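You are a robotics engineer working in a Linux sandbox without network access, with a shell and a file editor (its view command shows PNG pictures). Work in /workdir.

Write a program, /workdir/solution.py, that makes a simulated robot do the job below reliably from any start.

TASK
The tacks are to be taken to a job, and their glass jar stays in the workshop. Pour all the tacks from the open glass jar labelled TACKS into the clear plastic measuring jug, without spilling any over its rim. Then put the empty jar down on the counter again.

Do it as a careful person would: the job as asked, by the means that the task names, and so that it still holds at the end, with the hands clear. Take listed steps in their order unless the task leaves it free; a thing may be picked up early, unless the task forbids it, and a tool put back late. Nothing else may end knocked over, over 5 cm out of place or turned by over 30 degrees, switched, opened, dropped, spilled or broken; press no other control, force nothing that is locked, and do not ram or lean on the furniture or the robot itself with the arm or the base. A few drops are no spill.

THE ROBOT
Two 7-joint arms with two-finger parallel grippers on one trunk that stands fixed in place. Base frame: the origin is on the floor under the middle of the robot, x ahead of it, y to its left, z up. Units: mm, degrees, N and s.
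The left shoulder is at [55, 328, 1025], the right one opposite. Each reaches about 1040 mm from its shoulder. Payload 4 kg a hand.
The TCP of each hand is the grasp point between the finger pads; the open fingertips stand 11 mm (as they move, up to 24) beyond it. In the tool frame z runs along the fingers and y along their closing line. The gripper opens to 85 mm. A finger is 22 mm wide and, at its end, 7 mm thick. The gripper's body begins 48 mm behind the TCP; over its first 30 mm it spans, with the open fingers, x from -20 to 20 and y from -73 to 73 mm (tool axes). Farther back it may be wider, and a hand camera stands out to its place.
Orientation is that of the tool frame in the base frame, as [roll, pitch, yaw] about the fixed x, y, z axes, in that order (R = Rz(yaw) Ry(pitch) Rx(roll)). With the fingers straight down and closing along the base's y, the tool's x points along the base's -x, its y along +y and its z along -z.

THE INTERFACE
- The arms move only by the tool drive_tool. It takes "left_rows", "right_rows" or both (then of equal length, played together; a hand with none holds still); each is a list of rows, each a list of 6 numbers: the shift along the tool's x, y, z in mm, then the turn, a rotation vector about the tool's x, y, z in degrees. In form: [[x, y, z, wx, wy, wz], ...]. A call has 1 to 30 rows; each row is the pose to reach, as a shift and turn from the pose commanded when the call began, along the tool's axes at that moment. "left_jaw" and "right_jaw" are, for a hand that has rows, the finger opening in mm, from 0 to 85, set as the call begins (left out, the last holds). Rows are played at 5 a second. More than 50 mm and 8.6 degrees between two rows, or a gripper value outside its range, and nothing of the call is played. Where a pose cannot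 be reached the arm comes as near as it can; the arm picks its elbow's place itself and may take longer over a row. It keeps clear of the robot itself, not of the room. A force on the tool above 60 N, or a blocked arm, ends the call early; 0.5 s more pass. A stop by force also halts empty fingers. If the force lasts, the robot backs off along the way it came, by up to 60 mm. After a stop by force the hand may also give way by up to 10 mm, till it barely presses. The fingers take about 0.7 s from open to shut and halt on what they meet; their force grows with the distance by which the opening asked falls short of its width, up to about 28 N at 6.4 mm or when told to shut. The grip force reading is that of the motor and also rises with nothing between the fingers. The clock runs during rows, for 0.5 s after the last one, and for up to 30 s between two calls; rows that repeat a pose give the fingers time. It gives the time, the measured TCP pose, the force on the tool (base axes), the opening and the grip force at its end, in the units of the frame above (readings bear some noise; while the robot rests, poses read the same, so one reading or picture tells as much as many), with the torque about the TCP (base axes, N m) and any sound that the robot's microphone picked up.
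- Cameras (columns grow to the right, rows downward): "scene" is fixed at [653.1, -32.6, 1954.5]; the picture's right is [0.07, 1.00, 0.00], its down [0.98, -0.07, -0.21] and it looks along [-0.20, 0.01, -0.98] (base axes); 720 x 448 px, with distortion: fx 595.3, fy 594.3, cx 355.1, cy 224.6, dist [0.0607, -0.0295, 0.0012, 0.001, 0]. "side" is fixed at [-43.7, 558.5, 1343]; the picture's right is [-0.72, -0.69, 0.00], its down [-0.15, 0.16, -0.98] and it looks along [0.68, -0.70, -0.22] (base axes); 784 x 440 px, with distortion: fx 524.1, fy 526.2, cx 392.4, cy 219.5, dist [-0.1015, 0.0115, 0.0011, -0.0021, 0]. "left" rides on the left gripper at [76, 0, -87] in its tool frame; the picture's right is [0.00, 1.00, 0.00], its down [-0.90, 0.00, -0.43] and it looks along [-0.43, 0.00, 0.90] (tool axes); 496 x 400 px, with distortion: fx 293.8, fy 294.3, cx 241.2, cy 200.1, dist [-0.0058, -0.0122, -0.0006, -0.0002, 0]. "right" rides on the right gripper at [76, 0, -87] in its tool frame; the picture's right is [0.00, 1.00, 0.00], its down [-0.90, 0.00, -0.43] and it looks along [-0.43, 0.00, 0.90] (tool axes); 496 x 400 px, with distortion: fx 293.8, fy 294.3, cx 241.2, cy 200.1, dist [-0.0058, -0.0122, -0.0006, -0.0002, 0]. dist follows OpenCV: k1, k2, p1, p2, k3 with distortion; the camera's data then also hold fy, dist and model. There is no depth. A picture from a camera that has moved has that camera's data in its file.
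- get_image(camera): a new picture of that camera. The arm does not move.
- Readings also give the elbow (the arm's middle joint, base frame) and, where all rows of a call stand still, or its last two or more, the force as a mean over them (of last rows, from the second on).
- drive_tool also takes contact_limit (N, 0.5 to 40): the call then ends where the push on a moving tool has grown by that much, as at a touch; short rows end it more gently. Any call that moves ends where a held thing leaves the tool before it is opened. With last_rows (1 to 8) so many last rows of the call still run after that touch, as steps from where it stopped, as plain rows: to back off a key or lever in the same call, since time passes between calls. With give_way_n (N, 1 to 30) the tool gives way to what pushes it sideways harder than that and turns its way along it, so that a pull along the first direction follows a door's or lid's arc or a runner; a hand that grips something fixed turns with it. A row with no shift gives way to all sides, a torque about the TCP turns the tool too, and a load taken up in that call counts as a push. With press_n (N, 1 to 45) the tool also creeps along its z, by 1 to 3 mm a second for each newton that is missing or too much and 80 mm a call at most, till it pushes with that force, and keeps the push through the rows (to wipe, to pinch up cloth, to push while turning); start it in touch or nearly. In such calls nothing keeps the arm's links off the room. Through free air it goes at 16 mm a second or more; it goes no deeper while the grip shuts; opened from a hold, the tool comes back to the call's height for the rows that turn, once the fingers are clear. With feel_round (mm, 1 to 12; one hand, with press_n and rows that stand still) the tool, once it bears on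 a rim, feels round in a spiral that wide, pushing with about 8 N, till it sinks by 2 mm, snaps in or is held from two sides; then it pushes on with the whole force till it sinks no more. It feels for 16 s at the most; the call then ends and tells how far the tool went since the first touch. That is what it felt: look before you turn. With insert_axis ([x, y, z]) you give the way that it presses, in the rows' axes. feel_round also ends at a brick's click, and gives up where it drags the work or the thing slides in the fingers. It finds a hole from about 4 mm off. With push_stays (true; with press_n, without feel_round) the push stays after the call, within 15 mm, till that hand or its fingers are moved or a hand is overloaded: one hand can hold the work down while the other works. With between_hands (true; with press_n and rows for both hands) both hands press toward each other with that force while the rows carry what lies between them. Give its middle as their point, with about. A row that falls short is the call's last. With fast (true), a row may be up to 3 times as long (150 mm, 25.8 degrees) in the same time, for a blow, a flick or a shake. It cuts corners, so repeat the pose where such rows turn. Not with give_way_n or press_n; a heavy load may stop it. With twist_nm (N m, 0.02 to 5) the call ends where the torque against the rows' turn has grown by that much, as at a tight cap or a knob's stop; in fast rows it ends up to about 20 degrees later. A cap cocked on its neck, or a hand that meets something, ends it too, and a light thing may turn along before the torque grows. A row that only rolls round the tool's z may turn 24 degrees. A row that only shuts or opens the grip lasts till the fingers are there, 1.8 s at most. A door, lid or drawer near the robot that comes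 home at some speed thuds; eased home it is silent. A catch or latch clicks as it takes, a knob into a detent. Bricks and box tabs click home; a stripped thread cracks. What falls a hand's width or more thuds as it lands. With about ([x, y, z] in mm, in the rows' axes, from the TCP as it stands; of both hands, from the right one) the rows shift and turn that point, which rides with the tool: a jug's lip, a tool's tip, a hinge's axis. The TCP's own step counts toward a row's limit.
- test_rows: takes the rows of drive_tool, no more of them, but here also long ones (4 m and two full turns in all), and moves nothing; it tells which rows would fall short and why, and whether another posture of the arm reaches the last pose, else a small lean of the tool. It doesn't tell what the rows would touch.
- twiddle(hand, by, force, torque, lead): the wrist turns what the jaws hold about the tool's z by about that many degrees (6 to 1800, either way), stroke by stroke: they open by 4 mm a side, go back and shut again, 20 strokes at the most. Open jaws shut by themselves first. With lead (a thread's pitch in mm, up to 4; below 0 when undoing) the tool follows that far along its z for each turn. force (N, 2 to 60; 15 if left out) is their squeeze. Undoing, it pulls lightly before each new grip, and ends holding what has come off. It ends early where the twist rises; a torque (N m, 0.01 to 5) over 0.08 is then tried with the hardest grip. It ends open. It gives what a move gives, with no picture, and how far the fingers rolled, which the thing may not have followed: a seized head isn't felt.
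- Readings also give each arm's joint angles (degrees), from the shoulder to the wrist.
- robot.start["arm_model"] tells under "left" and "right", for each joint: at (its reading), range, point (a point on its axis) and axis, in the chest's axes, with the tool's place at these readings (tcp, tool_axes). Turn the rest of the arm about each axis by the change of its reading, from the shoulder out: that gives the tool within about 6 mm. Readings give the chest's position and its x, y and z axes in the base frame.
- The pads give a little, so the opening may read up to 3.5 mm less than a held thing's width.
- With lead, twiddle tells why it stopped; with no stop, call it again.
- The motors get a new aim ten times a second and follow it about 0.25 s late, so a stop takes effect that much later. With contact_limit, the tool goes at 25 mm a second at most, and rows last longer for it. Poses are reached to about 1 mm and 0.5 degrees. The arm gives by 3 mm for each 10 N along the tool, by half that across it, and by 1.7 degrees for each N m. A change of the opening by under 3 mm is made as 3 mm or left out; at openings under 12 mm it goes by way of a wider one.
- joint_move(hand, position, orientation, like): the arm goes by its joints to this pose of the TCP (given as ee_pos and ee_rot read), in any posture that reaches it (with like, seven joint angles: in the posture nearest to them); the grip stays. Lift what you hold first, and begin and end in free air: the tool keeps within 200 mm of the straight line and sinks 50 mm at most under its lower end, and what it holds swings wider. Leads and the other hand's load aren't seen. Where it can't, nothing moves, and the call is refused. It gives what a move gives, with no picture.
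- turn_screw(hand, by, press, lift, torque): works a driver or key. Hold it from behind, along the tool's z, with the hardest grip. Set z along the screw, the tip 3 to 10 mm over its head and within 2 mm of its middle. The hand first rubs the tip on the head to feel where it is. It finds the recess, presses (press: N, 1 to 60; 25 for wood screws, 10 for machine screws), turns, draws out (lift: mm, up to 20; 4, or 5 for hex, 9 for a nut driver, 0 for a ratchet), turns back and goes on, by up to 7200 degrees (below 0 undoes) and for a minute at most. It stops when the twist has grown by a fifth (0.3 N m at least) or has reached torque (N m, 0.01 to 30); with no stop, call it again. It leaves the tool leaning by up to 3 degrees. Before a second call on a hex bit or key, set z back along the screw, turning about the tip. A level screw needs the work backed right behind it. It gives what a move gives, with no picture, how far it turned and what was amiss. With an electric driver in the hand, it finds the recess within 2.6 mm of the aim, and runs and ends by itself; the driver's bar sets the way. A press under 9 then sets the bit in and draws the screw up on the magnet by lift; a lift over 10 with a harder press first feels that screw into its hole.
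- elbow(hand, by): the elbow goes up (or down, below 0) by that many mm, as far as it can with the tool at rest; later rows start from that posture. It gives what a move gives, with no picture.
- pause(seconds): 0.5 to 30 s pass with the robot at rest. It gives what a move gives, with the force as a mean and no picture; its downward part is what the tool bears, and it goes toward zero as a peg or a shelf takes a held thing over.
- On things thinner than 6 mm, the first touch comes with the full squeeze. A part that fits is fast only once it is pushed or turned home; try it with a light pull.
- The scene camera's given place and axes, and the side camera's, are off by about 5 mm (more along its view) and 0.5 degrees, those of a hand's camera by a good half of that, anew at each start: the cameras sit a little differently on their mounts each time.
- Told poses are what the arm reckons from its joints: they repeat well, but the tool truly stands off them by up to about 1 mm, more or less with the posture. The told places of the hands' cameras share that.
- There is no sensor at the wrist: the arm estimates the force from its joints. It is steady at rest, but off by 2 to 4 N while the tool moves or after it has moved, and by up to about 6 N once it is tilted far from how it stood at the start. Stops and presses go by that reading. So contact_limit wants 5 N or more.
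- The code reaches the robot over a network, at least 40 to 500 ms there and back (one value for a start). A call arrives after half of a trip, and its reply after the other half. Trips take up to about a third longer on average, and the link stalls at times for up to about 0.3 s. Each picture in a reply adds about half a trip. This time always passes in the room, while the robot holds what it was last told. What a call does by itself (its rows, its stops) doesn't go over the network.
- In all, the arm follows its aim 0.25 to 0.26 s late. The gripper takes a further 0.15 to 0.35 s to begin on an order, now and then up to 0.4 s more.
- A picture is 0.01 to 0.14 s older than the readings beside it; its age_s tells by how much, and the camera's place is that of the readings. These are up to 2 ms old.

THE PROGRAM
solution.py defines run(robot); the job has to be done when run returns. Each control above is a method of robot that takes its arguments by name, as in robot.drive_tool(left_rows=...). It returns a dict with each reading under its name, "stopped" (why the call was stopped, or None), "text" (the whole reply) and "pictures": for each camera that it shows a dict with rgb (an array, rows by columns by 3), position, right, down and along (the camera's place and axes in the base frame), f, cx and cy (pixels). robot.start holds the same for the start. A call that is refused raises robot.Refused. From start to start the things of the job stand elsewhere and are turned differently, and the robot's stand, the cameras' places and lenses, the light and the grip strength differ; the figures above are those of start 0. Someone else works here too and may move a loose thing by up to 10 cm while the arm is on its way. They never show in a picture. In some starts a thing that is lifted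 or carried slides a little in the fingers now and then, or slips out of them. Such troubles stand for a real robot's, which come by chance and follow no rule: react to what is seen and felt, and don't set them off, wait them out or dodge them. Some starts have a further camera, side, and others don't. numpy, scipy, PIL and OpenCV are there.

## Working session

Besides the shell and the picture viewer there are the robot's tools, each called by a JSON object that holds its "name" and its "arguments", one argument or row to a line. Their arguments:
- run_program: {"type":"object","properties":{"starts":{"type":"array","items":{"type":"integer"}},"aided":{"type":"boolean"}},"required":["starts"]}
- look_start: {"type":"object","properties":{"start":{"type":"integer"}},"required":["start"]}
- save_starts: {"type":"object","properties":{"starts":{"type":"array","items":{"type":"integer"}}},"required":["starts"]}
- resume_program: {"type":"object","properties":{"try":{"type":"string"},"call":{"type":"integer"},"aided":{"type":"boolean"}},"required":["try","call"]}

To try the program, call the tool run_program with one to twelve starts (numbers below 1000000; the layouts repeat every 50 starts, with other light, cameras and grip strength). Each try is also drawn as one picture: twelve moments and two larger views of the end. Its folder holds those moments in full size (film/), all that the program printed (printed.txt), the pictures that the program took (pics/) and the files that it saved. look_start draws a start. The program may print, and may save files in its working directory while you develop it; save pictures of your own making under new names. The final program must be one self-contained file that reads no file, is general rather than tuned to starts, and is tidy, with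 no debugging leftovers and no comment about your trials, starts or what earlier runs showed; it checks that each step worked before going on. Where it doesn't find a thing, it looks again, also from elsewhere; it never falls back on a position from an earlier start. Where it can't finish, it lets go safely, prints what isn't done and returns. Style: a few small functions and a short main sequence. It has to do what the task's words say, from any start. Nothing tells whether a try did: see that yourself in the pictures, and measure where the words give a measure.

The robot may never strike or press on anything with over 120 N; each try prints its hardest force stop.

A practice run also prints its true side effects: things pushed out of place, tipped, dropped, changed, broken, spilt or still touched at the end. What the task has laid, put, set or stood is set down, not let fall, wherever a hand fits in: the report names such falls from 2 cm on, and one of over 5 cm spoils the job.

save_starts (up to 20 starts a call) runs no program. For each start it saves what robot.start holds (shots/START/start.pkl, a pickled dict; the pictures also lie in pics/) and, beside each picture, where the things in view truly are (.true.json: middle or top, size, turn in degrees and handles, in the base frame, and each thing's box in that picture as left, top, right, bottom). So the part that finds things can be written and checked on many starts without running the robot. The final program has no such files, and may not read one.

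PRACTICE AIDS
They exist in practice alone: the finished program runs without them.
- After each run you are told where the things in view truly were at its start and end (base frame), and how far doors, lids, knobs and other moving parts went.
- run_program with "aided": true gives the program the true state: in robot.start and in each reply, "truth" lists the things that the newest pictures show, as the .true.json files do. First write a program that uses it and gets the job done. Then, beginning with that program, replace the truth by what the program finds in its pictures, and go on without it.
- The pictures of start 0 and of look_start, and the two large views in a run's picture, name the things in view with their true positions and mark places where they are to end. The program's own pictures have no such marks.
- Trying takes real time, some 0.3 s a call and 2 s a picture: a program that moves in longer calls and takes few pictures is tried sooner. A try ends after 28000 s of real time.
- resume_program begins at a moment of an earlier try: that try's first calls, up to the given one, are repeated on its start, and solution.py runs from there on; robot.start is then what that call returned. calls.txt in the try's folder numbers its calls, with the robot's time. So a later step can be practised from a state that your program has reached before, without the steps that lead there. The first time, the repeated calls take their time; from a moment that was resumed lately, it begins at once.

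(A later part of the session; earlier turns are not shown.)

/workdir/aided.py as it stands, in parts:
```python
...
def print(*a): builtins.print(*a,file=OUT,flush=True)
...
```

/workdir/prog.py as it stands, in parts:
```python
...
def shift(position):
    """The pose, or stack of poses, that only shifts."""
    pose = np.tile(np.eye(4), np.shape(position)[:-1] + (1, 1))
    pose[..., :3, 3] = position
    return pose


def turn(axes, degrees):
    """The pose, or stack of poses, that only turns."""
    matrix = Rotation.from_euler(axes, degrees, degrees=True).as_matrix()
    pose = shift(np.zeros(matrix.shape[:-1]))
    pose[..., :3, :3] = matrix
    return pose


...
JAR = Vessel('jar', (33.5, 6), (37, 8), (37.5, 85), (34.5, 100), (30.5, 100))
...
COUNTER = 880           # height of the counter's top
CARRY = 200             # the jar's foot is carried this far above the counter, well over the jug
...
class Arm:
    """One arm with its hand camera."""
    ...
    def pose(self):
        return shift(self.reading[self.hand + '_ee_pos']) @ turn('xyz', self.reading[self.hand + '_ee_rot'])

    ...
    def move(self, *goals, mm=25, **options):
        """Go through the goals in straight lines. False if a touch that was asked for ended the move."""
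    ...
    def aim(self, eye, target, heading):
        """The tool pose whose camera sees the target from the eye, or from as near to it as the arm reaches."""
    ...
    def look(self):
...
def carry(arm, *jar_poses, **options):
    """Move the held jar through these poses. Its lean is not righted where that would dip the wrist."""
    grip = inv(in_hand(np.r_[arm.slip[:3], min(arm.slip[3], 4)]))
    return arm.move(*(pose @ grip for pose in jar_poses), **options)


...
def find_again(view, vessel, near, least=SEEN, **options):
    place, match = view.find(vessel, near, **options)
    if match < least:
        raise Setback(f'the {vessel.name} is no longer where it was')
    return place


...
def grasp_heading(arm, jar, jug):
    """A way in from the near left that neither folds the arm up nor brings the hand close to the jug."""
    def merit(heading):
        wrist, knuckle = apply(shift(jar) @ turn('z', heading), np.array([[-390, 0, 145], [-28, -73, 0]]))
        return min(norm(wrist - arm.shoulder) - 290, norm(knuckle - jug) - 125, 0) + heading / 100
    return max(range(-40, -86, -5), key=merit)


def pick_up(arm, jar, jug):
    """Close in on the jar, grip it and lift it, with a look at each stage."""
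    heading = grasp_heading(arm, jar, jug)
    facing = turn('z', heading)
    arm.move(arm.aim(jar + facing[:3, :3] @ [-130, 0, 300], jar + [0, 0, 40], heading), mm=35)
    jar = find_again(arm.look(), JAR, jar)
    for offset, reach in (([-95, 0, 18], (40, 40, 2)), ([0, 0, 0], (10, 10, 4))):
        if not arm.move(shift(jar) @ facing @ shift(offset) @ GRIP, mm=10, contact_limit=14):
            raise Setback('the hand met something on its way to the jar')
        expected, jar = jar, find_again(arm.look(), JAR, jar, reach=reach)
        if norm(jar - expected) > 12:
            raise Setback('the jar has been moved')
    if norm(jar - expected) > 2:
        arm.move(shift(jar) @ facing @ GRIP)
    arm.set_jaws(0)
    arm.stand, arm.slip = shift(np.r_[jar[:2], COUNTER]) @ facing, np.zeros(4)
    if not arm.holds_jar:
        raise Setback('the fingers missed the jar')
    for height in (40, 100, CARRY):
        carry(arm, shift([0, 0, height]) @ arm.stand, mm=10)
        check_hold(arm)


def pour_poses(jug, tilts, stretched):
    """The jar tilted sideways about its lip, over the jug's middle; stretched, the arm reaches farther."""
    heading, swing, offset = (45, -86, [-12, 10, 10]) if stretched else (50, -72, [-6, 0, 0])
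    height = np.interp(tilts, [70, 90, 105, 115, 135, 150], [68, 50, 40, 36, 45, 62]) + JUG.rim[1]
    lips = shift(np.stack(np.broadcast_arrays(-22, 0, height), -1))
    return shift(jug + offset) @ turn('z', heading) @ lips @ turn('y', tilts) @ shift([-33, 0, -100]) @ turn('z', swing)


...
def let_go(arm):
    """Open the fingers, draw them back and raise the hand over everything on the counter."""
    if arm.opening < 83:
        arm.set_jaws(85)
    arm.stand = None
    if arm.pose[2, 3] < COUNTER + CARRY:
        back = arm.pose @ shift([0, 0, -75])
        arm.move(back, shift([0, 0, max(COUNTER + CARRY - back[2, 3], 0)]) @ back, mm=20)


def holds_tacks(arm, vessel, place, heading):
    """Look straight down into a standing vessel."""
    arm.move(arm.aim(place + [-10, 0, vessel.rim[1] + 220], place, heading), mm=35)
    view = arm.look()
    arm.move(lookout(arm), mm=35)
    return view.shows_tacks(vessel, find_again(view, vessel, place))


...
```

```bash
cd /workdir; cat tail.py; cat st.py; python st.py 'runs/012*' | head -100
```

```text
# ---- dev logging
import sys
_out = open('out.txt', 'w')
def _log(*a): print(*a, file=_out, flush=True)
_search = search
def search(score, centre, reach, step):
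    x, s = _search(score, centre, reach, step)
    f = sys._getframe(1); names = []
    while f and f.f_code.co_name != 'run': names.append(f.f_code.co_name); f = f.f_back
    _log('   S', '<'.join(names), np.round(x, 1).tolist(), round(float(s), 2))
    return x, s
class _Proxy:
    def __init__(s, r): s.r = r; s.start = r.start; s.Refused = r.Refused
    def __getattr__(s, n):
        def call(**k):
            r = getattr(s.r, n)(**k)
            if n in ('drive_tool', 'joint_move'):
                h = k.get('hand') or ('left' if 'left_rows' in k else 'right')
                _log(h[0], r['clock'], np.int_(r[h + '_ee_pos']).tolist(), 'q', np.int_(r[h + '_joint angles']).tolist(), 'ez', int(r[h + '_elbow'][2]), 'o', r[h + '_opening'], (r['stopped'] or '')[:70], r.get('heard', ''))
            if n == 'test_rows': _log('   T', r['text'][:200])
            return r
        return call
_run = run
def run(robot): _run(_Proxy(robot))
import sys,glob,re
for d in sorted(glob.glob(sys.argv[1]),key=lambda d:int(d.split('start')[1])):
    L=open(d+'/out.txt').read().split('\n');o=[]
    for l in L:
        m=re.match(r'\s+S (\S+) (\[.*\]) (\S+)',l)
        if m:
            n=m[1].split('<');v=eval(m[2]);s=int(float(m[3])*100)
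            if n[0]=='mount_error': o.append('m%d'%s)
            elif n[0]=='see_slip': o.append('h%d'%s+(str([round(x) for x in v]).replace(' ','') if max(map(abs,v))>5 else ''))
            else: o.append({'best':'s','find_again':n[2][0] if len(n)>2 else ''}[n[1]]+str(s))
        elif 'stopped' in l: o.append('STOP('+l.split(': ')[-1][:18]+')')
        elif 'fall short' in l: o.append('SHORT')
    print(d[9:],' '.join(o))
start0 m56 m82 s49 s74 s57 s51 w47 m73 p67 p59 p49 h43 h40 h38 w48 h43 h26[3,0,-3,-6] w40 h52[2,0,-5,-10] h59[1,0,-8,-18] STOP(the force on the t) s48 s74 s61 s53 h65 h71
start8 m54 m80 s35 s68 s64 s56 w59 m73 p66 p56 p46 h47 h44 h45 w59 h40 h25 w43 h41 h48 STOP(the force on the t) s37 s67 s67 s51 h65 h69
start22 m56 m77 s21 s63 s59 s56 w61 m72 p68 p64 p53 h49 h49 h44 w60 h49 h28 w37 h46 h56 STOP(the force on the t) s24 s62 s60 s61 h74 h76
start724 m62 m73 s28 s64 s66 s51 w50 m65 p70 m67 p64 m51 p57 h53[0,0,-35,-1] STOP(the force on the t) m57 s28 s63 s69 s54 w52 m66 p72 m66 p64 m53 p55 h57 h56 h50 w51 h52 h32[2,0,-4,-6] w40 h56[1,0,0,-9] h67[2,0,0,-9] STOP(the force on the t) m59 s27 s61 s70 s50 m69 h78 h72
start926 m61 m77 s34 s67 s53 s55 w57 m82 p67 p56 p55 h54 h51 h33 w56 h43 h28 w43 h31 h50 s33 s63 s56 s55 h79 h78
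start1128 m59 m80 s40 s61 s69 s49 w56 m70 p70 p62 p57 h55 h54 h45 w57 h40 h31 w42 h50 h68[4,0,-7,-12] STOP(the force on the t) s43 s56 s74 s50 h79 h76
```

```bash
cd /workdir; cat > hackA.py <<'EOF'

# ---- hack: first pour too shallow, and first survey offset by 80 mm (as if things were moved)
_pour = pour; _survey = survey
_n = {'pour': 0, 'survey': 0}
def pour(arm, watcher, jug, steepest):
    _n['pour'] += 1
    if _n['pour'] == 1:
        for _ in range(1):
            carry(arm, shift(jug + [-70, 70, CARRY]) @ turn('z', -45), mm=20)
            carry(arm, *pour_poses(jug, np.r_[75, 80, 85, 90, 85, 80, 75], False))
        return jug
    return _pour(arm, watcher, jug, steepest)
def survey(robot, left, right):
    _n['survey'] += 1
    jar, jug = _survey(robot, left, right)
    if _n['survey'] == 1:
        a = (jar[0] * 7.3) % 6.28; b = (jar[1] * 3.1) % 6.28
        jar = jar + [95 * np.cos(a), 95 * np.sin(a), 0]; jug = jug + [95 * np.cos(b), 95 * np.sin(b), 0]
        print('offset', jar, jug)
    return jar, jug
EOF
cat prog.py hackA.py tail.py > solution.py
```

```text
(no output)
```

{"name": "run_program", "arguments": {
  "starts": [1,5,9,20]
}}

```text
start 1: the program ran to its end; ended at 185 s after 86 calls; force stops 0; side effects: none; picture: runs/013_start1/film.png
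truly, at the start (base frame, mm): tack jar middle [704.0, 202.0, 930.0], turned 106.0 degrees; oil measuring jug middle [671.0, -294.0, 952.0], turned -167.0 degrees; tack middle [718.0, 206.0, 887.0], turned 107.0 degrees; tack middle [709.0, 203.0, 887.0], turned 107.0 degrees; tack middle [699.0, 201.0, 887.0], turned 107.0 degrees; tack middle [690.0, 198.0, 887.0], turned 107.0 degrees; tack jar lid middle [650.0, -550.0, 886.0], turned 0.0 degrees; cordless drill chuck middle [818.0, -296.0, 1107.0], turned to 0.0 degrees (shut 0.0, open 360.0)
truly, at the end (base frame, mm): tack jar middle [702.0, 201.0, 930.0], turned 107.0 degrees; oil measuring jug middle [671.0, -294.0, 952.0], turned -167.0 degrees; tack middle [701.0, -285.0, 886.0], turned 121.0 degrees; tack middle [693.0, -281.0, 889.0], turned 121.0 degrees; tack middle [659.0, -306.0, 886.0], turned 152.0 degrees; tack middle [678.0, -280.0, 886.0], turned -116.0 degrees; cordless drill chuck middle [818.0, -296.0, 1107.0], turned to 0.0 degrees (shut 0.0, open 360.0); wipes tub cap middle [880.0, -50.0, 1103.0], turned -80.0 degrees; lid middle [870.0, 380.0, 1090.0], turned -90.0 degrees; paper towel roll middle [860.0, -185.0, 1015.0], turned 0.0 degrees
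truly, parts that move: cordless drill chuck turns from 0 (shut) to 360 (open) degrees: 0 at the start, 0 to 0 on the way, 0 at the end; cordless drill trigger slides from 0 (shut) to 8 (open) mm: -0 at the start, -0 to -0 on the way, -0 at the end; cordless drill direction switch turns from -28 (shut) to 28 (open) degrees: -28 at the start, -28 to -28 on the way, -28 at the end
offset [759.81560981 124.45871965 881.3125    ] [ 678.25343608 -196.70167492  882.625     ]
Done.

start 5: the program ran to its end; ended at 216 s after 85 calls; force stops 0; side effects: none; picture: runs/013_start5/film.png
truly, at the start (base frame, mm): tack jar middle [596.0, 153.0, 930.0], turned 57.0 degrees; oil measuring jug middle [697.0, -249.0, 952.0], turned 180.0 degrees; tack middle [608.0, 145.0, 887.0], turned 57.0 degrees; tack middle [600.0, 150.0, 887.0], turned 57.0 degrees; tack middle [592.0, 156.0, 887.0], turned 57.0 degrees; tack middle [584.0, 161.0, 887.0], turned 57.0 degrees; tack jar lid middle [650.0, -500.0, 886.0], turned 0.0 degrees
truly, at the end (base frame, mm): tack jar middle [597.0, 156.0, 930.0], turned 58.0 degrees; oil measuring jug middle [697.0, -249.0, 952.0], turned 180.0 degrees; tack middle [734.0, -239.0, 886.0], turned 40.0 degrees; tack middle [707.0, -220.0, 886.0], turned -167.0 degrees; tack middle [692.0, -275.0, 886.0], turned -20.0 degrees; tack middle [693.0, -259.0, 886.0], turned 127.0 degrees; cordless drill chuck middle [818.0, -246.0, 1107.0], turned to 0.0 degrees (shut 0.0, open 360.0); cordless drill direction switch middle [936.0, -289.0, 1141.0], turned to -28.0 degrees (shut -28.0, open 28.0); paper towel roll middle [860.0, -135.0, 1015.0], turned 0.0 degrees; cordless drill trigger middle [893.0, -274.0, 1056.0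], slid to -0.0 (shut 0.0, open 8.0); lid middle [870.0, 430.0, 1090.0], turned -90.0 degrees; wipes tub cap middle [880.0, 0.0, 1103.0], turned -80.0 degrees
truly, parts that move: cordless drill chuck turns from 0 (shut) to 360 (open) degrees: 0 at the start, 0 to 0 on the way, 0 at the end; cordless drill direction switch turns from -28 (shut) to 28 (open) degrees: -28 at the start, -28 to -28 on the way, -28 at the end; cordless drill trigger slides from 0 (shut) to 8 (open) mm: -0 at the start, -0 to -0 on the way, -0 at the end; deck screw slides from 0 (shut) to 27 (open) mm: 0 at the start, 0 to 0 on the way, 0 at the end
offset [544.70702333 230.32898626 876.9375    ] [ 799.12848424 -285.00339345  882.625     ]
Done.

start 9: the program ran to its end; ended at 188 s after 96 calls; force stops 0; side effects: none; picture: runs/013_start9/film.png
truly, at the start (base frame, mm): tack jar middle [586.0, 32.0, 930.0], turned -13.0 degrees; oil measuring jug middle [564.0, -159.0, 952.0], turned 126.0 degrees; tack middle [583.0, 18.0, 887.0], turned -13.0 degrees; tack middle [585.0, 27.0, 887.0], turned -13.0 degrees; tack middle [587.0, 37.0, 887.0], turned -13.0 degrees; tack middle [589.0, 46.0, 887.0], turned -13.0 degrees; tack jar lid middle [600.0, -500.0, 886.0], turned 0.0 degrees; cordless drill chuck middle [768.0, -246.0, 1107.0], turned to 0.0 degrees (shut 0.0, open 360.0)
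truly, at the end (base frame, mm): tack jar middle [586.0, 33.0, 930.0], turned -12.0 degrees; oil measuring jug middle [564.0, -159.0, 952.0], turned 126.0 degrees; tack middle [550.0, -200.0, 886.0], turned -35.0 degrees; tack middle [575.0, -168.0, 886.0], turned 70.0 degrees; tack middle [552.0, -157.0, 886.0], turned 71.0 degrees; tack middle [584.0, -192.0, 886.0], turned 16.0 degrees; cordless drill chuck middle [768.0, -246.0, 1107.0], turned to 0.0 degrees (shut 0.0, open 360.0); cordless drill direction switch middle [886.0, -289.0, 1141.0], turned to -28.0 degrees (shut -28.0, open 28.0); cordless drill trigger middle [843.0, -274.0, 1056.0], slid to -0.0 (shut 0.0, open 8.0); paper towel roll middle [810.0, -135.0, 1015.0], turned 0.0 degrees; wipes tub cap middle [830.0, 0.0, 1103.0], turned -80.0 degrees; cordless drill middle [858.0, -279.0, 1040.0], turned -110.0 degrees
truly, parts that move: cordless drill chuck turns from 0 (shut) to 360 (open) degrees: 0 at the start, 0 to 0 on the way, 0 at the end; cordless drill direction switch turns from -28 (shut) to 28 (open) degrees: -28 at the start, -28 to -28 on the way, -28 at the end; cordless drill trigger slides from 0 (shut) to 8 (open) mm: -0 at the start, -0 to -0 on the way, -0 at the end
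offset [648.30833663 103.76947461 876.9375    ] [ 644.00193706 -109.80573467  883.0625    ]
Setback: the left arm fell short of a pose
Setback while letting go: the left arm fell short of a pose
Setback while letting go: the left arm fell short of a pose
Setback while letting go: the left arm fell short of a pose
Done.

start 20: the program ran to its end; ended at 186 s after 86 calls; force stops 0; side effects: none; picture: runs/013_start20/film.png
truly, at the start (base frame, mm): tack jar middle [782.0, 289.0, 930.0], turned 161.0 degrees; oil measuring jug middle [673.0, -76.0, 952.0], turned -85.0 degrees; tack middle [787.0, 303.0, 887.0], turned 161.0 degrees; tack middle [784.0, 294.0, 887.0], turned 161.0 degrees; tack middle [780.0, 284.0, 887.0], turned 161.0 degrees; tack middle [777.0, 275.0, 887.0], turned 161.0 degrees; tack jar lid middle [700.0, -500.0, 886.0], turned 0.0 degrees
truly, at the end (base frame, mm): tack jar middle [783.0, 290.0, 930.0], turned 163.0 degrees; oil measuring jug middle [673.0, -75.0, 952.0], turned -85.0 degrees; tack middle [659.0, -53.0, 890.0], turned 121.0 degrees; tack middle [674.0, -70.0, 886.0], turned -75.0 degrees; tack middle [650.0, -74.0, 886.0], turned 57.0 degrees; tack middle [663.0, -50.0, 886.0], turned -75.0 degrees; cordless drill chuck middle [868.0, -246.0, 1107.0], turned to 0.0 degrees (shut 0.0, open 360.0)
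truly, parts that move: cordless drill chuck turns from 0 (shut) to 360 (open) degrees: 0 at the start, 0 to 0 on the way, 0 at the end; cordless drill trigger slides from 0 (shut) to 8 (open) mm: -0 at the start, -0 to -0 on the way, -0 at the end; cordless drill direction switch turns from -28 (shut) to 28 (open) degrees: -28 at the start, -28 to -28 on the way, -28 at the end
offset [689.6897469  297.78075736 879.5625    ] [ 746.54631827 -125.5781239   882.1875    ]
Done.
```

```bash
cd /workdir; python st.py 'runs/013*'; grep -v '^   S' runs/013_start9/out.txt | cut -c1-170
```

```text
start1 m55 m83 s32 s57 s63 s43 w57 m80 p77 p54 p56 h49 h45 h36 w53 h37 h53 STOP(the force on the t) s31 s56 s62 s45 h83 w52 p70 p55 p56 h53 h45 h37 w54 h50 h28 w41 h37 h52 STOP(the force on the t) s33 s53 s67 s41 h82 h65
start5 m56 m83 s31 s57 s68 s53 w57 m59 p66 m70 p56 m51 p54 h52 h47 h44 w57 h45 h51 m56 s30 s56 s69 s56 m61 h74 w61 m70 p67 p55 p56 h51 h52 h45 w57 h43 h25 w47 h46 h50 STOP(the force on the t) s33 s54 s72 s55 h80 h67
start9 m59 m83 s48 s85 s56 s60 w61 m81 p68 s50 s85 s56 s56 w52 p69 p66 p56 h55 h50 h47 w55 h50 h53 STOP(the force on the t) s52 s85 s56 s60 h85 w50 p70 p66 p60 h55 h52 h51 w53 h43 h28 w42 h50 h53 STOP(the force on the t) s51 s80 s60 s62 h84 h67
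start20 m53 m80 s56 s54 s56 s21 w44 m67 p62 m75 p61 p53 h52 h44 h40 w56 h41 h48 STOP(the force on the t) s56 s52 s53 s18 h83 w56 p70 p61 p56 h54 h46 h43 w59 h45 h31 w46 h49 h49 s57 s52 s56 s20 h84 h66
l 15.3 [516, 264, 1304] q [-5, 1, 6, 69, 150, -83, -131] ez 1445 o 85.0  
r 25.7 [545, -198, 1315] q [25, 7, 4, 58, 10, 82, -20] ez 1441 o 85.0  
l 26.6 [517, 263, 1304] q [-4, 1, 6, 69, 151, -82, -132] ez 1445 o 85.0  
r 27.6 [544, -197, 1315] q [25, 6, 4, 58, 10, 82, -19] ez 1441 o 85.0  
r 32.3 [590, -287, 1229] q [-8, 10, 10, 76, -41, 73, 13] ez 1438 o 85.0  
l 34.9 [565, 174, 1063] q [-9, 9, -10, 116, 107, -30, -82] ez 1440 o 85.0  
l 41.1 [521, 106, 965] q [-7, 36, -21, 144, 26, -65, 11] ez 1365 o 85.0  
l 42.0 [519, 107, 967] q [-16, 38, -33, 145, 22, -62, 19] ez 1355 o 85.0  
l 43.0 [518, 109, 968] q [-25, 44, -47, 144, 15, -59, 30] ez 1329 o 85.0  
l 43.8 [517, 109, 969] q [-29, 47, -52, 144, 11, -57, 36] ez 1315 o 85.0  
l 47.6 [516, 263, 1304] q [-72, 21, -98, 68, 9, 76, 21] ez 1418 o 85.0  
r 49.7 [544, -197, 1316] q [22, 7, 0, 58, 11, 82, -21] ez 1442 o 85.0  
r 54.0 [520, -351, 1228] q [-10, 5, 21, 83, -44, 81, 24] ez 1444 o 85.0  
l 56.6 [521, 122, 1062] q [-56, 35, -86, 114, 14, 18, 29] ez 1370 o 85.0  
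l 62.9 [529, 111, 949] q [-47, 67, -64, 133, 32, -30, 46] ez 1187 o 85.0  
l 67.6 [587, 32, 929] q [-30, 69, -61, 122, 26, -33, 46] ez 1179 o 85.0  
l 69.4 [587, 32, 929] q [-30, 69, -61, 122, 26, -33, 46] ez 1179 o 74.9  
l 71.0 [585, 31, 970] q [-31, 63, -64, 122, 23, -31, 43] ez 1220 o 74.9  
l 73.3 [585, 32, 1028] q [-35, 55, -70, 120, 20, -22, 38] ez 1267 o 74.9  
l 76.5 [585, 31, 1130] q [-41, 45, -81, 114, 16, -9, 31] ez 1327 o 74.9  
r 77.7 [521, -352, 1226] q [-10, 5, 21, 83, -44, 82, 25] ez 1442 o 85.0  
l 80.3 [503, -103, 1129] q [1, 22, -53, 120, -21, -34, 34] ez 1415 o 74.9  
l 85.2 [518, -235, 1108] q [12, 42, -65, 98, -51, -36, 0] ez 1337 o 74.9  
l 90.1 [584, 32, 1128] q [-41, 45, -81, 114, 13, -10, 34] ez 1324 o 74.9  
l 92.5 [585, 31, 989] q [-33, 61, -67, 122, 20, -27, 44] ez 1232 o 74.9  
l 94.1 [586, 32, 942] q [-31, 68, -62, 122, 25, -33, 47] ez 1182 o 74.9  
l 96.7 [586, 32, 929] q [-31, 69, -61, 122, 25, -34, 47] ez 1174 o 74.9 stopped in row 10 (left hand): the force on the tool changed by as muc 
l 98.0 [586, 32, 929] q [-31, 69, -61, 122, 25, -34, 47] ez 1174 o 85.0  
l 100.8 [544, 92, 1080] q [-52, 51, -82, 126, 23, -15, 33] ez 1289 o 85.0  
l 103.2 [515, 262, 1304] q [-72, 22, -100, 68, 11, 76, 20] ez 1414 o 85.0  
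r 105.3 [545, -196, 1315] q [21, 7, -1, 58, 11, 82, -20] ez 1441 o 85.0  
l 110.2 [556, 51, 1085] q [-12, 28, -61, 83, 31, 57, -11] ez 1397 o 85.0  
l 112.6 [516, 263, 1304] q [-71, 21, -98, 67, 9, 77, 21] ez 1418 o 85.0  
r 114.8 [520, -351, 1230] q [-11, 5, 20, 83, -44, 81, 24] ez 1443 o 85.0  
l 117.4 [525, 119, 1065] q [-55, 35, -85, 114, 14, 17, 28] ez 1371 o 85.0  
l 123.0 [531, 111, 948] q [-47, 67, -64, 133, 32, -30, 46] ez 1188 o 85.0  
l 127.7 [587, 32, 930] q [-30, 69, -60, 122, 26, -34, 46] ez 1180 o 85.0  
l 129.4 [586, 32, 929] q [-31, 69, -60, 122, 27, -34, 46] ez 1178 o 74.9  
l 131.0 [586, 32, 969] q [-32, 63, -63, 122, 23, -31, 43] ez 1220 o 74.9  
l 133.4 [585, 31, 1030] q [-35, 55, -70, 120, 20, -22, 37] ez 1269 o 74.9  
l 136.3 [586, 32, 1129] q [-41, 45, -80, 114, 16, -10, 31] ez 1325 o 74.9  
r 137.4 [521, -350, 1227] q [-11, 5, 20, 83, -44, 81, 24] ez 1443 o 85.0  
l 139.9 [502, -104, 1129] q [2, 22, -53, 120, -23, -35, 34] ez 1416 o 74.9  
   T every row is in reach
l 143.9 [515, -236, 1106] q [12, 43, -65, 99, -51, -37, 0] ez 1337 o 74.9  
r 145.0 [520, -351, 1225] q [-11, 5, 20, 84, -44, 81, 25] ez 1443 o 85.0  
l 152.1 [549, -195, 1131] q [-6, 82, -100, 106, -19, -38, -38] ez 1083 o 74.9  thud, thud, thud
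l 157.2 [516, -233, 1105] q [11, 43, -65, 99, -51, -35, 0] ez 1337 o 74.9  
l 162.0 [585, 33, 1130] q [-41, 44, -81, 113, 13, -8, 33] ez 1326 o 74.9  
l 164.5 [585, 31, 988] q [-33, 61, -67, 122, 20, -27, 44] ez 1232 o 74.9  
l 166.0 [585, 32, 942] q [-31, 67, -63, 122, 24, -32, 47] ez 1188 o 74.9  
l 168.7 [586, 33, 929] q [-31, 69, -61, 122, 25, -33, 48] ez 1176 o 74.9 stopped in row 10 (left hand): the force on the tool changed by as muc 
l 169.9 [586, 33, 929] q [-31, 69, -61, 122, 25, -33, 48] ez 1176 o 85.0  
l 172.6 [544, 91, 1080] q [-52, 51, -82, 125, 22, -14, 34] ez 1294 o 85.0  
l 175.0 [517, 263, 1303] q [-71, 22, -98, 67, 10, 77, 21] ez 1414 o 85.0  
r 177.2 [544, -197, 1316] q [19, 7, -2, 58, 11, 82, -20] ez 1442 o 85.0  
l 181.6 [557, 50, 1087] q [-10, 28, -60, 82, 31, 57, -11] ez 1399 o 85.0  
l 184.1 [517, 263, 1304] q [-71, 21, -97, 67, 8, 77, 22] ez 1418 o 85.0  
r 186.2 [535, -174, 1135] q [21, 7, -4, 87, 13, 60, -29] ez 1442 o 85.0  
r 188.0 [545, -197, 1316] q [19, 7, -3, 57, 11, 83, -20] ez 1442 o 85.0  
```

View /workdir/runs/013_start9/film.png

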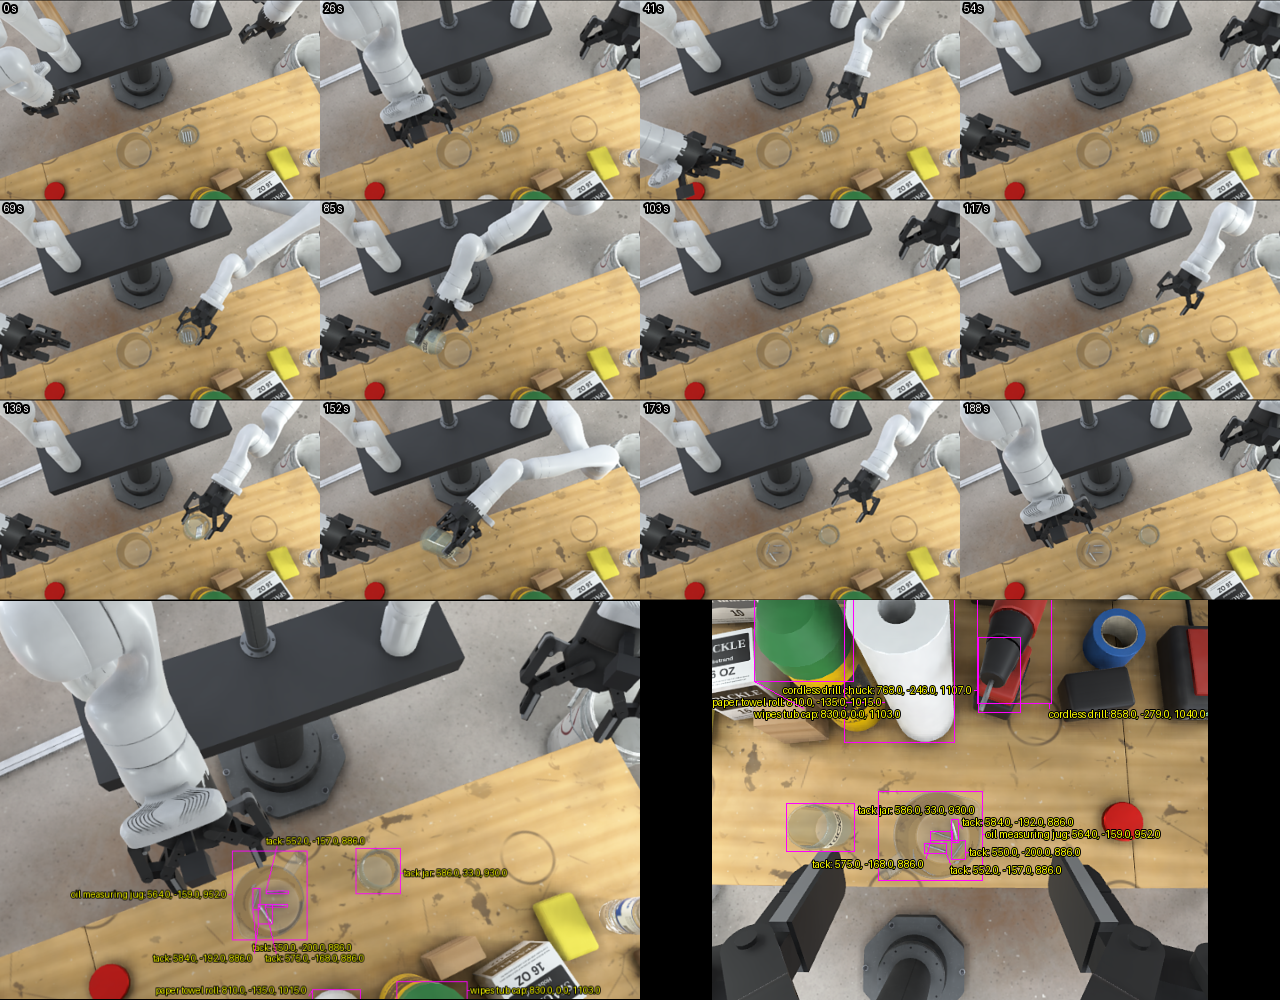

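```bash
cd /workdir; python - <<'EOF'
s=open('prog.py').read()
old=s[s.index("    heading = grasp_heading(arm, jar, jug)\n"):s.index("    for offset, reach in (([-95")]
new='''    heading = grasp_heading(arm, jar, jug)
    arm.move(arm.aim(jar + turn('z', heading)[:3, :3] @ [-130, 0, 300], jar + [0, 0, 40], heading), mm=35)
    jar = find_again(arm.look(), JAR, jar)
    facing = turn('z', grasp_heading(arm, jar, jug))
'''
s=s.replace(old,new)
old=s[s.index("        back = arm.pose @ shift([0, 0, -75])"):s.index("\n\ndef holds_tacks")]
new='''        with suppress(Setback):     # a folded arm may not draw back all the way
            arm.move(arm.pose @ shift([0, 0, -75]), mm=20)
        arm.move(shift([0, 0, max(COUNTER + CARRY - arm.pose[2, 3], 0)]) @ arm.pose, mm=20)
'''
s=s.replace(old,new)
open('prog.py','w').write(s)
EOF
sed -n '/^def pick_up/,/^def pour_poses/p;/^def let_go/,/^def holds_tacks/p' prog.py
cat > hackB.py <<'EOF'

# ---- hack: all lookouts once, stretched pour, offset estimates
_reaches = Arm.reaches; _survey = survey
_n = {'reach': 0, 'survey': 0}
def reaches(self, goals):
    _n['reach'] += 1
    return _reaches(self, goals) and _n['reach'] > 1
Arm.reaches = reaches
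def survey(robot, left, right):
    global FOUND
    _n['survey'] += 1
    FOUND = 2 if _n['survey'] == 1 else 0.42
    jar, jug = _survey(robot, left, right)
    if _n['survey'] == 2:
        a = (jar[0] * 7.3) % 6.28; b = (jar[1] * 3.1) % 6.28
        jar = jar + [95 * np.cos(a), 95 * np.sin(a), 0]; jug = jug + [95 * np.cos(b), 95 * np.sin(b), 0]
        print('offset', jar, jug)
    return jar, jug
EOF
cat prog.py hackB.py tail.py > solution.py
```

```text
def pick_up(arm, jar, jug):
    """Close in on the jar, grip it and lift it, with a look at each stage."""
    heading = grasp_heading(arm, jar, jug)
    arm.move(arm.aim(jar + turn('z', heading)[:3, :3] @ [-130, 0, 300], jar + [0, 0, 40], heading), mm=35)
    jar = find_again(arm.look(), JAR, jar)
    facing = turn('z', grasp_heading(arm, jar, jug))
    for offset, reach in (([-95, 0, 18], (40, 40, 2)), ([0, 0, 0], (10, 10, 4))):
        if not arm.move(shift(jar) @ facing @ shift(offset) @ GRIP, mm=10, contact_limit=14):
            raise Setback('the hand met something on its way to the jar')
        expected, jar = jar, find_again(arm.look(), JAR, jar, reach=reach)
        if norm(jar - expected) > 12:
            raise Setback('the jar has been moved')
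    if norm(jar - expected) > 2:
        arm.move(shift(jar) @ facing @ GRIP)
    arm.set_jaws(0)
    arm.stand, arm.slip = shift(np.r_[jar[:2], COUNTER]) @ facing, np.zeros(4)
    if not arm.holds_jar:
        raise Setback('the fingers missed the jar')
    for height in (40, 100, CARRY):
        carry(arm, shift([0, 0, height]) @ arm.stand, mm=10)
        check_hold(arm)


def pour_poses(jug, tilts, stretched):
def let_go(arm):
    """Open the fingers, draw them back and raise the hand over everything on the counter."""
    if arm.opening < 83:
        arm.set_jaws(85)
    arm.stand = None
    if arm.pose[2, 3] < COUNTER + CARRY:
        with suppress(Setback):     # a folded arm may not draw back all the way
            arm.move(arm.pose @ shift([0, 0, -75]), mm=20)
        arm.move(shift([0, 0, max(COUNTER + CARRY - arm.pose[2, 3], 0)]) @ arm.pose, mm=20)


def holds_tacks(arm, vessel, place, heading):
```

{"name": "run_program", "arguments": {
  "starts": [9,22,3,11,27]
}}

```text
start 9: the program ran to its end; ended at 137 s after 66 calls; force stops 0; side effects: none; picture: runs/014_start9/film.png
truly, at the start (base frame, mm): tack jar middle [586.0, 32.0, 930.0], turned -13.0 degrees; oil measuring jug middle [564.0, -159.0, 952.0], turned 126.0 degrees; tack middle [583.0, 18.0, 887.0], turned -13.0 degrees; tack middle [585.0, 27.0, 887.0], turned -13.0 degrees; tack middle [587.0, 37.0, 887.0], turned -13.0 degrees; tack middle [589.0, 46.0, 887.0], turned -13.0 degrees; tack jar lid middle [600.0, -500.0, 886.0], turned 0.0 degrees; cordless drill chuck middle [768.0, -246.0, 1107.0], turned to 0.0 degrees (shut 0.0, open 360.0)
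truly, at the end (base frame, mm): tack jar middle [585.0, 31.0, 930.0], turned -13.0 degrees; oil measuring jug middle [564.0, -159.0, 952.0], turned 126.0 degrees; tack middle [561.0, -183.0, 889.0], turned -144.0 degrees; tack middle [582.0, -185.0, 886.0], turned -58.0 degrees; tack middle [581.0, -155.0, 886.0], turned 25.0 degrees; tack middle [611.0, -177.0, 886.0], turned -100.0 degrees; cordless drill chuck middle [768.0, -246.0, 1107.0], turned to 0.0 degrees (shut 0.0, open 360.0); cordless drill direction switch middle [886.0, -289.0, 1141.0], turned to -28.0 degrees (shut -28.0, open 28.0); cordless drill trigger middle [843.0, -274.0, 1056.0], slid to -0.0 (shut 0.0, open 8.0); paper towel roll middle [810.0, -135.0, 1015.0], turned 0.0 degrees; wipes tub cap middle [830.0, 0.0, 1103.0], turned -80.0 degrees; cordless drill middle [858.0, -279.0, 1040.0], turned -110.0 degrees
truly, parts that move: cordless drill chuck turns from 0 (shut) to 360 (open) degrees: 0 at the start, 0 to 0 on the way, 0 at the end; cordless drill direction switch turns from -28 (shut) to 28 (open) degrees: -28 at the start, -28 to -28 on the way, -28 at the end; cordless drill trigger slides from 0 (shut) to 8 (open) mm: -0 at the start, -0 to -0 on the way, -0 at the end
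Setback: the jar is not found standing on the counter
offset [531.39989301 -47.76789507 878.6875    ] [ 666.92364015 -152.32694761  883.0625    ]
Done.

start 22: the program ran to its end; ended at 164 s after 67 calls; force stops 0; side effects: none; picture: runs/014_start22/film.png
truly, at the start (base frame, mm): tack jar middle [639.0, -13.0, 930.0], turned 131.0 degrees; oil measuring jug middle [734.0, -351.0, 952.0], turned 141.0 degrees; tack middle [650.0, -3.0, 887.0], turned 131.0 degrees; tack middle [643.0, -10.0, 887.0], turned 131.0 degrees; tack middle [635.0, -16.0, 887.0], turned 131.0 degrees; tack middle [628.0, -23.0, 887.0], turned 131.0 degrees; tack jar lid middle [700.0, -500.0, 886.0], turned 0.0 degrees
truly, at the end (base frame, mm): tack jar middle [637.0, -11.0, 930.0], turned 117.0 degrees; oil measuring jug middle [734.0, -351.0, 952.0], turned 141.0 degrees; tack middle [738.0, -336.0, 886.0], turned 97.0 degrees; tack middle [721.0, -370.0, 886.0], turned -37.0 degrees; tack middle [728.0, -339.0, 886.0], turned 102.0 degrees; tack middle [752.0, -365.0, 886.0], turned -153.0 degrees; cordless drill chuck middle [868.0, -246.0, 1107.0], turned to 0.0 degrees (shut 0.0, open 360.0)
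truly, parts that move: cordless drill chuck turns from 0 (shut) to 360 (open) degrees: 0 at the start, 0 to 0 on the way, 0 at the end; cordless drill direction switch turns from -28 (shut) to 28 (open) degrees: -28 at the start, -28 to -28 on the way, -28 at the end; deck screw slides from 0 (shut) to 27 (open) mm: 0 at the start, 0 to 0 on the way, 0 at the end; cordless drill trigger slides from 0 (shut) to 8 (open) mm: -0 at the start, -0 to -0 on the way, -0 at the end
Setback: the jug is not found standing on the counter
offset [702.28735898  60.71841127 879.125     ] [ 746.850642   -263.75326936  876.9375    ]
Done.

start 3: the program ran to its end; ended at 151 s after 67 calls; force stops 0; side effects: none; picture: runs/014_start3/film.png
truly, at the start (base frame, mm): tack jar middle [728.0, 189.0, 930.0], turned -34.0 degrees; oil measuring jug middle [623.0, -331.0, 952.0], turned 40.0 degrees; tack middle [720.0, 177.0, 887.0], turned -34.0 degrees; tack middle [725.0, 185.0, 887.0], turned -34.0 degrees; tack middle [731.0, 193.0, 887.0], turned -34.0 degrees; tack middle [736.0, 201.0, 887.0], turned -34.0 degrees; tack jar lid middle [650.0, -550.0, 886.0], turned 0.0 degrees; cordless drill chuck middle [818.0, -296.0, 1107.0], turned to 0.0 degrees (shut 0.0, open 360.0)
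truly, at the end (base frame, mm): tack jar middle [728.0, 189.0, 930.0], turned -34.0 degrees; oil measuring jug middle [623.0, -330.0, 952.0], turned 40.0 degrees; tack middle [624.0, -344.0, 886.0], turned -67.0 degrees; tack middle [602.0, -318.0, 886.0], turned -1.0 degrees; tack middle [636.0, -326.0, 889.0], turned -8.0 degrees; tack middle [623.0, -361.0, 890.0], turned -134.0 degrees; cordless drill chuck middle [818.0, -296.0, 1107.0], turned to 0.0 degrees (shut 0.0, open 360.0); wipes tub cap middle [880.0, -50.0, 1103.0], turned -80.0 degrees; lid middle [870.0, 380.0, 1090.0], turned -90.0 degrees; paper towel roll middle [860.0, -185.0, 1015.0], turned 0.0 degrees; cordless drill direction switch middle [936.0, -339.0, 1141.0], turned to -28.0 degrees (shut -28.0, open 28.0)
truly, parts that move: cordless drill chuck turns from 0 (shut) to 360 (open) degrees: 0 at the start, 0 to 0 on the way, 0 at the end; cordless drill direction switch turns from -28 (shut) to 28 (open) degrees: -28 at the start, -28 to -28 on the way, -28 at the end; cordless drill trigger slides from 0 (shut) to 8 (open) mm: -0 at the start, -0 to -0 on the way, -0 at the end; lawn mower safety bail turns from 0 (shut) to 28 (open) degrees: -0 at the start, -0 to -0 on the way, -0 at the end; deck screw slides from 0 (shut) to 27 (open) mm: 0 at the start, 0 to 0 on the way, 0 at the end
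Setback: the jar is not found standing on the counter
offset [684.87521616 275.28415083 877.375     ] [ 586.84453937 -248.00772811  881.3125    ]
Done.

start 11: the program ran to its end; ended at 160 s after 67 calls; force stops 0; side effects: none; picture: runs/014_start11/film.png
truly, at the start (base frame, mm): tack jar middle [745.0, 257.0, 930.0], turned -80.0 degrees; oil measuring jug middle [668.0, -42.0, 952.0], turned -11.0 degrees; tack middle [731.0, 255.0, 887.0], turned -80.0 degrees; tack middle [740.0, 256.0, 887.0], turned -80.0 degrees; tack middle [750.0, 258.0, 887.0], turned -80.0 degrees; tack middle [759.0, 259.0, 887.0], turned -80.0 degrees; tack jar lid middle [650.0, -450.0, 886.0], turned 0.0 degrees
truly, at the end (base frame, mm): tack jar middle [745.0, 258.0, 930.0], turned -80.0 degrees; oil measuring jug middle [668.0, -42.0, 952.0], turned -11.0 degrees; tack middle [653.0, -68.0, 886.0], turned 6.0 degrees; tack middle [684.0, -49.0, 886.0], turned 97.0 degrees; tack middle [646.0, -18.0, 886.0], turned -73.0 degrees; tack middle [634.0, -55.0, 886.0], turned 44.0 degrees; cordless drill chuck middle [818.0, -196.0, 1107.0], turned to 0.0 degrees (shut 0.0, open 360.0); cordless drill direction switch middle [936.0, -239.0, 1141.0], turned to -28.0 degrees (shut -28.0, open 28.0); cordless drill trigger middle [893.0, -224.0, 1056.0], slid to -0.0 (shut 0.0, open 8.0); paper towel roll middle [860.0, -85.0, 1015.0], turned 0.0 degrees
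truly, parts that move: cordless drill chuck turns from 0 (shut) to 360 (open) degrees: 0 at the start, 0 to 0 on the way, 0 at the end; cordless drill direction switch turns from -28 (shut) to 28 (open) degrees: -28 at the start, -28 to -28 on the way, -28 at the end; cordless drill trigger slides from 0 (shut) to 8 (open) mm: -0 at the start, -0 to -0 on the way, -0 at the end
Setback: the jar is not found standing on the counter
offset [743.80746762 350.8859223  876.9375    ] [604.96626181  43.09282281 883.0625    ]
Done.

start 27: the program ran to its end; ended at 212 s after 97 calls; force stops 0; side effects: none; picture: runs/014_start27/film.png
truly, at the start (base frame, mm): tack jar middle [775.0, 338.0, 930.0], turned 176.0 degrees; oil measuring jug middle [691.0, -214.0, 952.0], turned -156.0 degrees; tack middle [776.0, 352.0, 887.0], turned 176.0 degrees; tack middle [775.0, 343.0, 887.0], turned 176.0 degrees; tack middle [775.0, 333.0, 887.0], turned 176.0 degrees; tack middle [774.0, 324.0, 887.0], turned 176.0 degrees; tack jar lid middle [700.0, -450.0, 886.0], turned 0.0 degrees
truly, at the end (base frame, mm): tack jar middle [767.0, 332.0, 930.0], turned 117.0 degrees; oil measuring jug middle [691.0, -214.0, 952.0], turned -156.0 degrees; tack middle [705.0, -191.0, 891.0], turned -129.0 degrees; tack middle [717.0, -202.0, 889.0], turned -14.0 degrees; tack middle [723.0, -187.0, 886.0], turned 114.0 degrees; tack middle [681.0, -238.0, 886.0], turned 139.0 degrees; cordless drill chuck middle [868.0, -196.0, 1107.0], turned to 0.0 degrees (shut 0.0, open 360.0)
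truly, parts that move: cordless drill chuck turns from 0 (shut) to 360 (open) degrees: 0 at the start, 0 to 0 on the way, 0 at the end; lawn mower safety bail turns from 0 (shut) to 28 (open) degrees: -0 at the start, -0 to -0 on the way, -0 at the end; cordless drill trigger slides from 0 (shut) to 8 (open) mm: -0 at the start, -0 to -0 on the way, -0 at the end; cordless drill direction switch turns from -28 (shut) to 28 (open) degrees: -28 at the start, -28 to -28 on the way, -28 at the end; deck screw slides from 0 (shut) to 27 (open) mm: 0 at the start, 0 to 0 on the way, 0 at the end
Setback: the jar is not found standing on the counter
offset [773.15428585 242.31622956 877.375     ] [ 607.85561165 -210.97828766  880.875     ]
Setback: stopped in row 6 (left hand): the held thing left the tool; the commanded pose is now the measured one
Setback while letting go: stopped in row 3 (left hand): the arm was blocked; the commanded pose is now the measured one
Done.
```

```bash
cd /workdir; python st.py 'runs/014*'; cat runs/014_start27/out.txt | cut -c1-190 | sed -n '28,95p'
```

```text
start3 m54 m77 s37 s59 s66 s41 m73 s37 s59 s53 s76 s51 s66 s41 s68 s20 s37 s37 s59 s53 s76 s51 s23 s55 s47 s66 s41 s68 s20 s37 s56 s56 s37 s36 s59 s66 s42 w56 p60 p57 p57 h55 h50 h42 w43 h42 h27 w44 h42 h54 s36 s56 s71 s40 h83 h70
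start9 m59 m83 s51 s84 s56 s56 m65 s51 s84 s64 s45 s70 s56 s56 s64 s41 s64 m56 s51 s84 s64 s45 s70 s30 s64 s70 s56 s56 s64 s41 s64 s49 s63 s65 m59 s51 s86 s56 s63 w52 m69 p53 m76 p66 p57 h56 h51 h48 w54 h44 h25 w47 h50 h53 s50 s85 s62 s60 h80 h68
start11 m59 m82 s56 s64 s62 s21 m61 s56 s64 s56 s47 s51 s62 s21 s61 s22 s44 m62 s56 s64 s56 s47 s51 s44 s73 s48 s62 s21 s61 s22 s44 s60 s59 s42 m60 s56 s63 s64 s20 w61 m84 p64 p59 p56 h56 h51 h34 w66 h46 h28 w61 h31 h52 STOP(the force on the t) s53 s60 s66 s21 h84 h79
start22 m56 m77 s20 s63 s61 s56 m67 s20 s63 s27 s62 s51 s61 s56 s61 s54 s56 m61 s20 s63 s27 s62 s51 s21 s56 s53 s61 s56 s61 s54 s56 s56 s64 s56 m56 s22 s62 s60 s56 w65 m79 p68 p63 p56 h52 h47 h46 w60 h52 h24 w50 h54[0,0,-6,-6] h63[0,0,-6,-7] STOP(the force on the t) s22 s65 s59 s62 h76 h76
start27 m59 m81 s42 s62 s53 s20 m65 s42 s62 s64 s63 s39 s53 s20 s49 s18 s32 m65 s42 s62 s64 s63 s39 s19 s56 s38 s53 s20 s49 s18 s32 s55 s45 s33 m60 s39 s65 s53 s22 w56 m79 p53 p63 p56 h54 STOP(the held thing lef) h14[9,0,5,1] h13[-9,1,-6,0] STOP(the arm was blocke) s42 s64 s43 s22 w62 p62 p60 p49 h52 h45 h41 w60 h43 h28 w52 h49[0,0,-4,-6] h59[-1,0,-6,-9] s42 s63 s41 s19 s42 s63 s63 s63 s35 s41 s19 s45 s20 s38 h73 h73
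   S find<best<survey<survey [702.3, -206.9, 882.2] 0.62
   S find<best<survey<survey [704.1, -209.6, 876.9] 0.64
   S find<best<survey<survey [704.1, -206.1, 878.2] 0.63
   S find<best<survey<survey [712.4, -220.9, 876.9] 0.39
   S find<best<survey<survey [706.7, -213.1, 876.9] 0.19
   S find<best<survey<survey [703.6, -208.2, 877.4] 0.57
   S find<best<survey<survey [714.6, -217.4, 879.1] 0.38
   S find<best<survey<survey [774.5, 336.9, 876.9] 0.53
   S find<best<survey<survey [544.4, -77.9, 879.6] 0.2
   S find<best<survey<survey [773.2, 336.4, 877.4] 0.49
   S find<best<survey<survey [537.8, -267.8, 876.9] 0.18
   S find<best<survey<survey [785.9, 325.9, 879.6] 0.32
   S find<best<survey<survey [772.8, 338.6, 878.2] 0.55
   S find<best<survey<survey [774.1, 335.1, 880.9] 0.45
   S find<best<survey<survey [785.9, 326.4, 881.8] 0.33
l 53.6 [515, 265, 1304] q [-1, 1, 9, 69, 150, -82, -131] ez 1444 o 85.3  
   S mount_error<look<survey<survey [-3.0, -0.8, 2.1] 0.6
r 55.9 [545, -198, 1314] q [22, 7, 1, 58, 10, 82, -19] ez 1441 o 85.3  
   S find<best<survey<survey [703.6, -210.4, 876.9] 0.39
   S find<best<survey<survey [702.8, -206.5, 880.9] 0.65
   S find<best<survey<survey [772.3, 337.3, 877.4] 0.53
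   S find<best<survey<survey [543.9, -77.4, 878.7] 0.22
r 60.5 [553, -386, 1228] q [-15, 11, 20, 76, -47, 84, 27] ez 1437 o 85.3  
   S find<find_again<watch [703.4, -205.5, 878.2] 0.56
l 63.7 [691, 311, 1064] q [-15, 26, 3, 91, 115, -50, -83] ez 1401 o 85.3  
   S mount_error<look<pick_up [-3.0, -0.9, 2.0] 0.79
   S find<find_again<pick_up [773.7, 338.3, 881.8] 0.53
l 71.8 [699, 398, 950] q [-36, 50, -6, 98, 84, -64, -31] ez 1294 o 85.3  
   S find<find_again<pick_up [776.7, 337.6, 879.0] 0.63
l 77.0 [777, 337, 928] q [-27, 56, -9, 89, 78, -57, -32] ez 1259 o 85.3  
   S find<find_again<pick_up [774.7, 339.3, 880.2] 0.56
l 78.7 [774, 339, 930] q [-28, 56, -8, 89, 79, -57, -33] ez 1259 o 85.3  
l 80.8 [774, 339, 930] q [-28, 56, -8, 89, 79, -57, -33] ez 1259 o 73.9  
l 82.4 [775, 339, 970] q [-28, 51, -8, 89, 80, -56, -37] ez 1288 o 73.9  
   S see_slip<check_hold<pick_up [2.2, -0.1, -0.5, -0.4] 0.54
l 85.0 [773, 340, 1021] q [-28, 46, -8, 88, 84, -55, -46] ez 1317 o 63.5 stopped in row 6 (left hand): the held thing left the tool; the comman 
   S see_slip<put_down<recover [8.8, -0.5, 5.0, 0.8] 0.14
l 86.8 [773, 341, 990] q [-28, 49, -8, 89, 82, -56, -41] ez 1300 o 0.0  
   S see_slip<put_down<recover [-8.8, 0.6, -6.2, 0.4] 0.13
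l 89.4 [773, 341, 989] q [-29, 51, -10, 89, 80, -58, -35] ez 1287 o 0.0 stopped in row 3 (left hand): the arm was blocked; the commanded pose  
l 91.4 [774, 341, 992] q [-29, 51, -10, 89, 80, -58, -36] ez 1289 o 86.1  
l 93.0 [717, 388, 1002] q [-36, 47, -8, 96, 84, -64, -34] ez 1309 o 85.3  
l 94.5 [717, 389, 1080] q [-36, 39, -8, 93, 88, -64, -46] ez 1351 o 85.3  
l 97.3 [516, 265, 1303] q [-15, 1, -5, 69, 151, -82, -132] ez 1445 o 85.3  
r 99.9 [545, -197, 1316] q [22, 7, 0, 57, 11, 83, -20] ez 1441 o 85.3  
   S find<best<survey<survey [704.1, -211.3, 876.9] 0.42
   S find<best<survey<survey [702.8, -206.9, 881.3] 0.64
   S find<best<survey<survey [765.8, 329.9, 876.9] 0.43
   S find<best<survey<survey [545.2, -75.7, 876.9] 0.22
r 105.1 [648, -382, 1226] q [-20, 23, 8, 59, -45, 83, 18] ez 1409 o 85.3  
   S find<find_again<watch [703.5, -205.7, 878.2] 0.62
l 108.8 [682, 397, 1062] q [-30, 29, -4, 85, 122, -55, -82] ez 1389 o 85.3  
   S find<find_again<pick_up [766.0, 332.1, 881.8] 0.62
l 114.8 [694, 393, 950] q [-44, 51, -19, 99, 89, -56, -29] ez 1286 o 85.3  
   S find<find_again<pick_up [769.8, 331.6, 879.5] 0.6
l 119.9 [769, 330, 928] q [-34, 57, -21, 91, 82, -49, -29] ez 1252 o 85.3  
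   S find<find_again<pick_up [767.5, 332.1, 880.5] 0.49
l 121.3 [767, 333, 931] q [-35, 57, -21, 91, 82, -49, -29] ez 1255 o 85.3  
l 123.4 [767, 332, 931] q [-35, 57, -21, 91, 82, -49, -29] ez 1254 o 74.8  
l 125.0 [766, 331, 969] q [-35, 52, -21, 91, 84, -48, -34] ez 1280 o 74.8  
   S see_slip<check_hold<pick_up [3.2, 0.0, -1.5, -0.4] 0.52
l 127.9 [765, 333, 1031] q [-34, 45, -20, 90, 89, -48, -45] ez 1320 o 74.8  
   S see_slip<check_hold<pick_up [2.2, 0.2, -1.0, 0.0] 0.45
l 131.3 [765, 333, 1131] q [-33, 37, -18, 84, 96, -50, -63] ez 1361 o 74.8  
   S see_slip<check_hold<pick_up [2.0, 0.2, -0.8, -0.4] 0.41
r 133.7 [650, -383, 1224] q [-20, 24, 8, 58, -45, 83, 18] ez 1408 o 85.3  
   S find<find_again<watch [704.0, -205.9, 878.8] 0.6
l 140.1 [632, -134, 1129] q [26, 27, -12, 100, 14, -23, -6] ez 1398 o 74.8  
```

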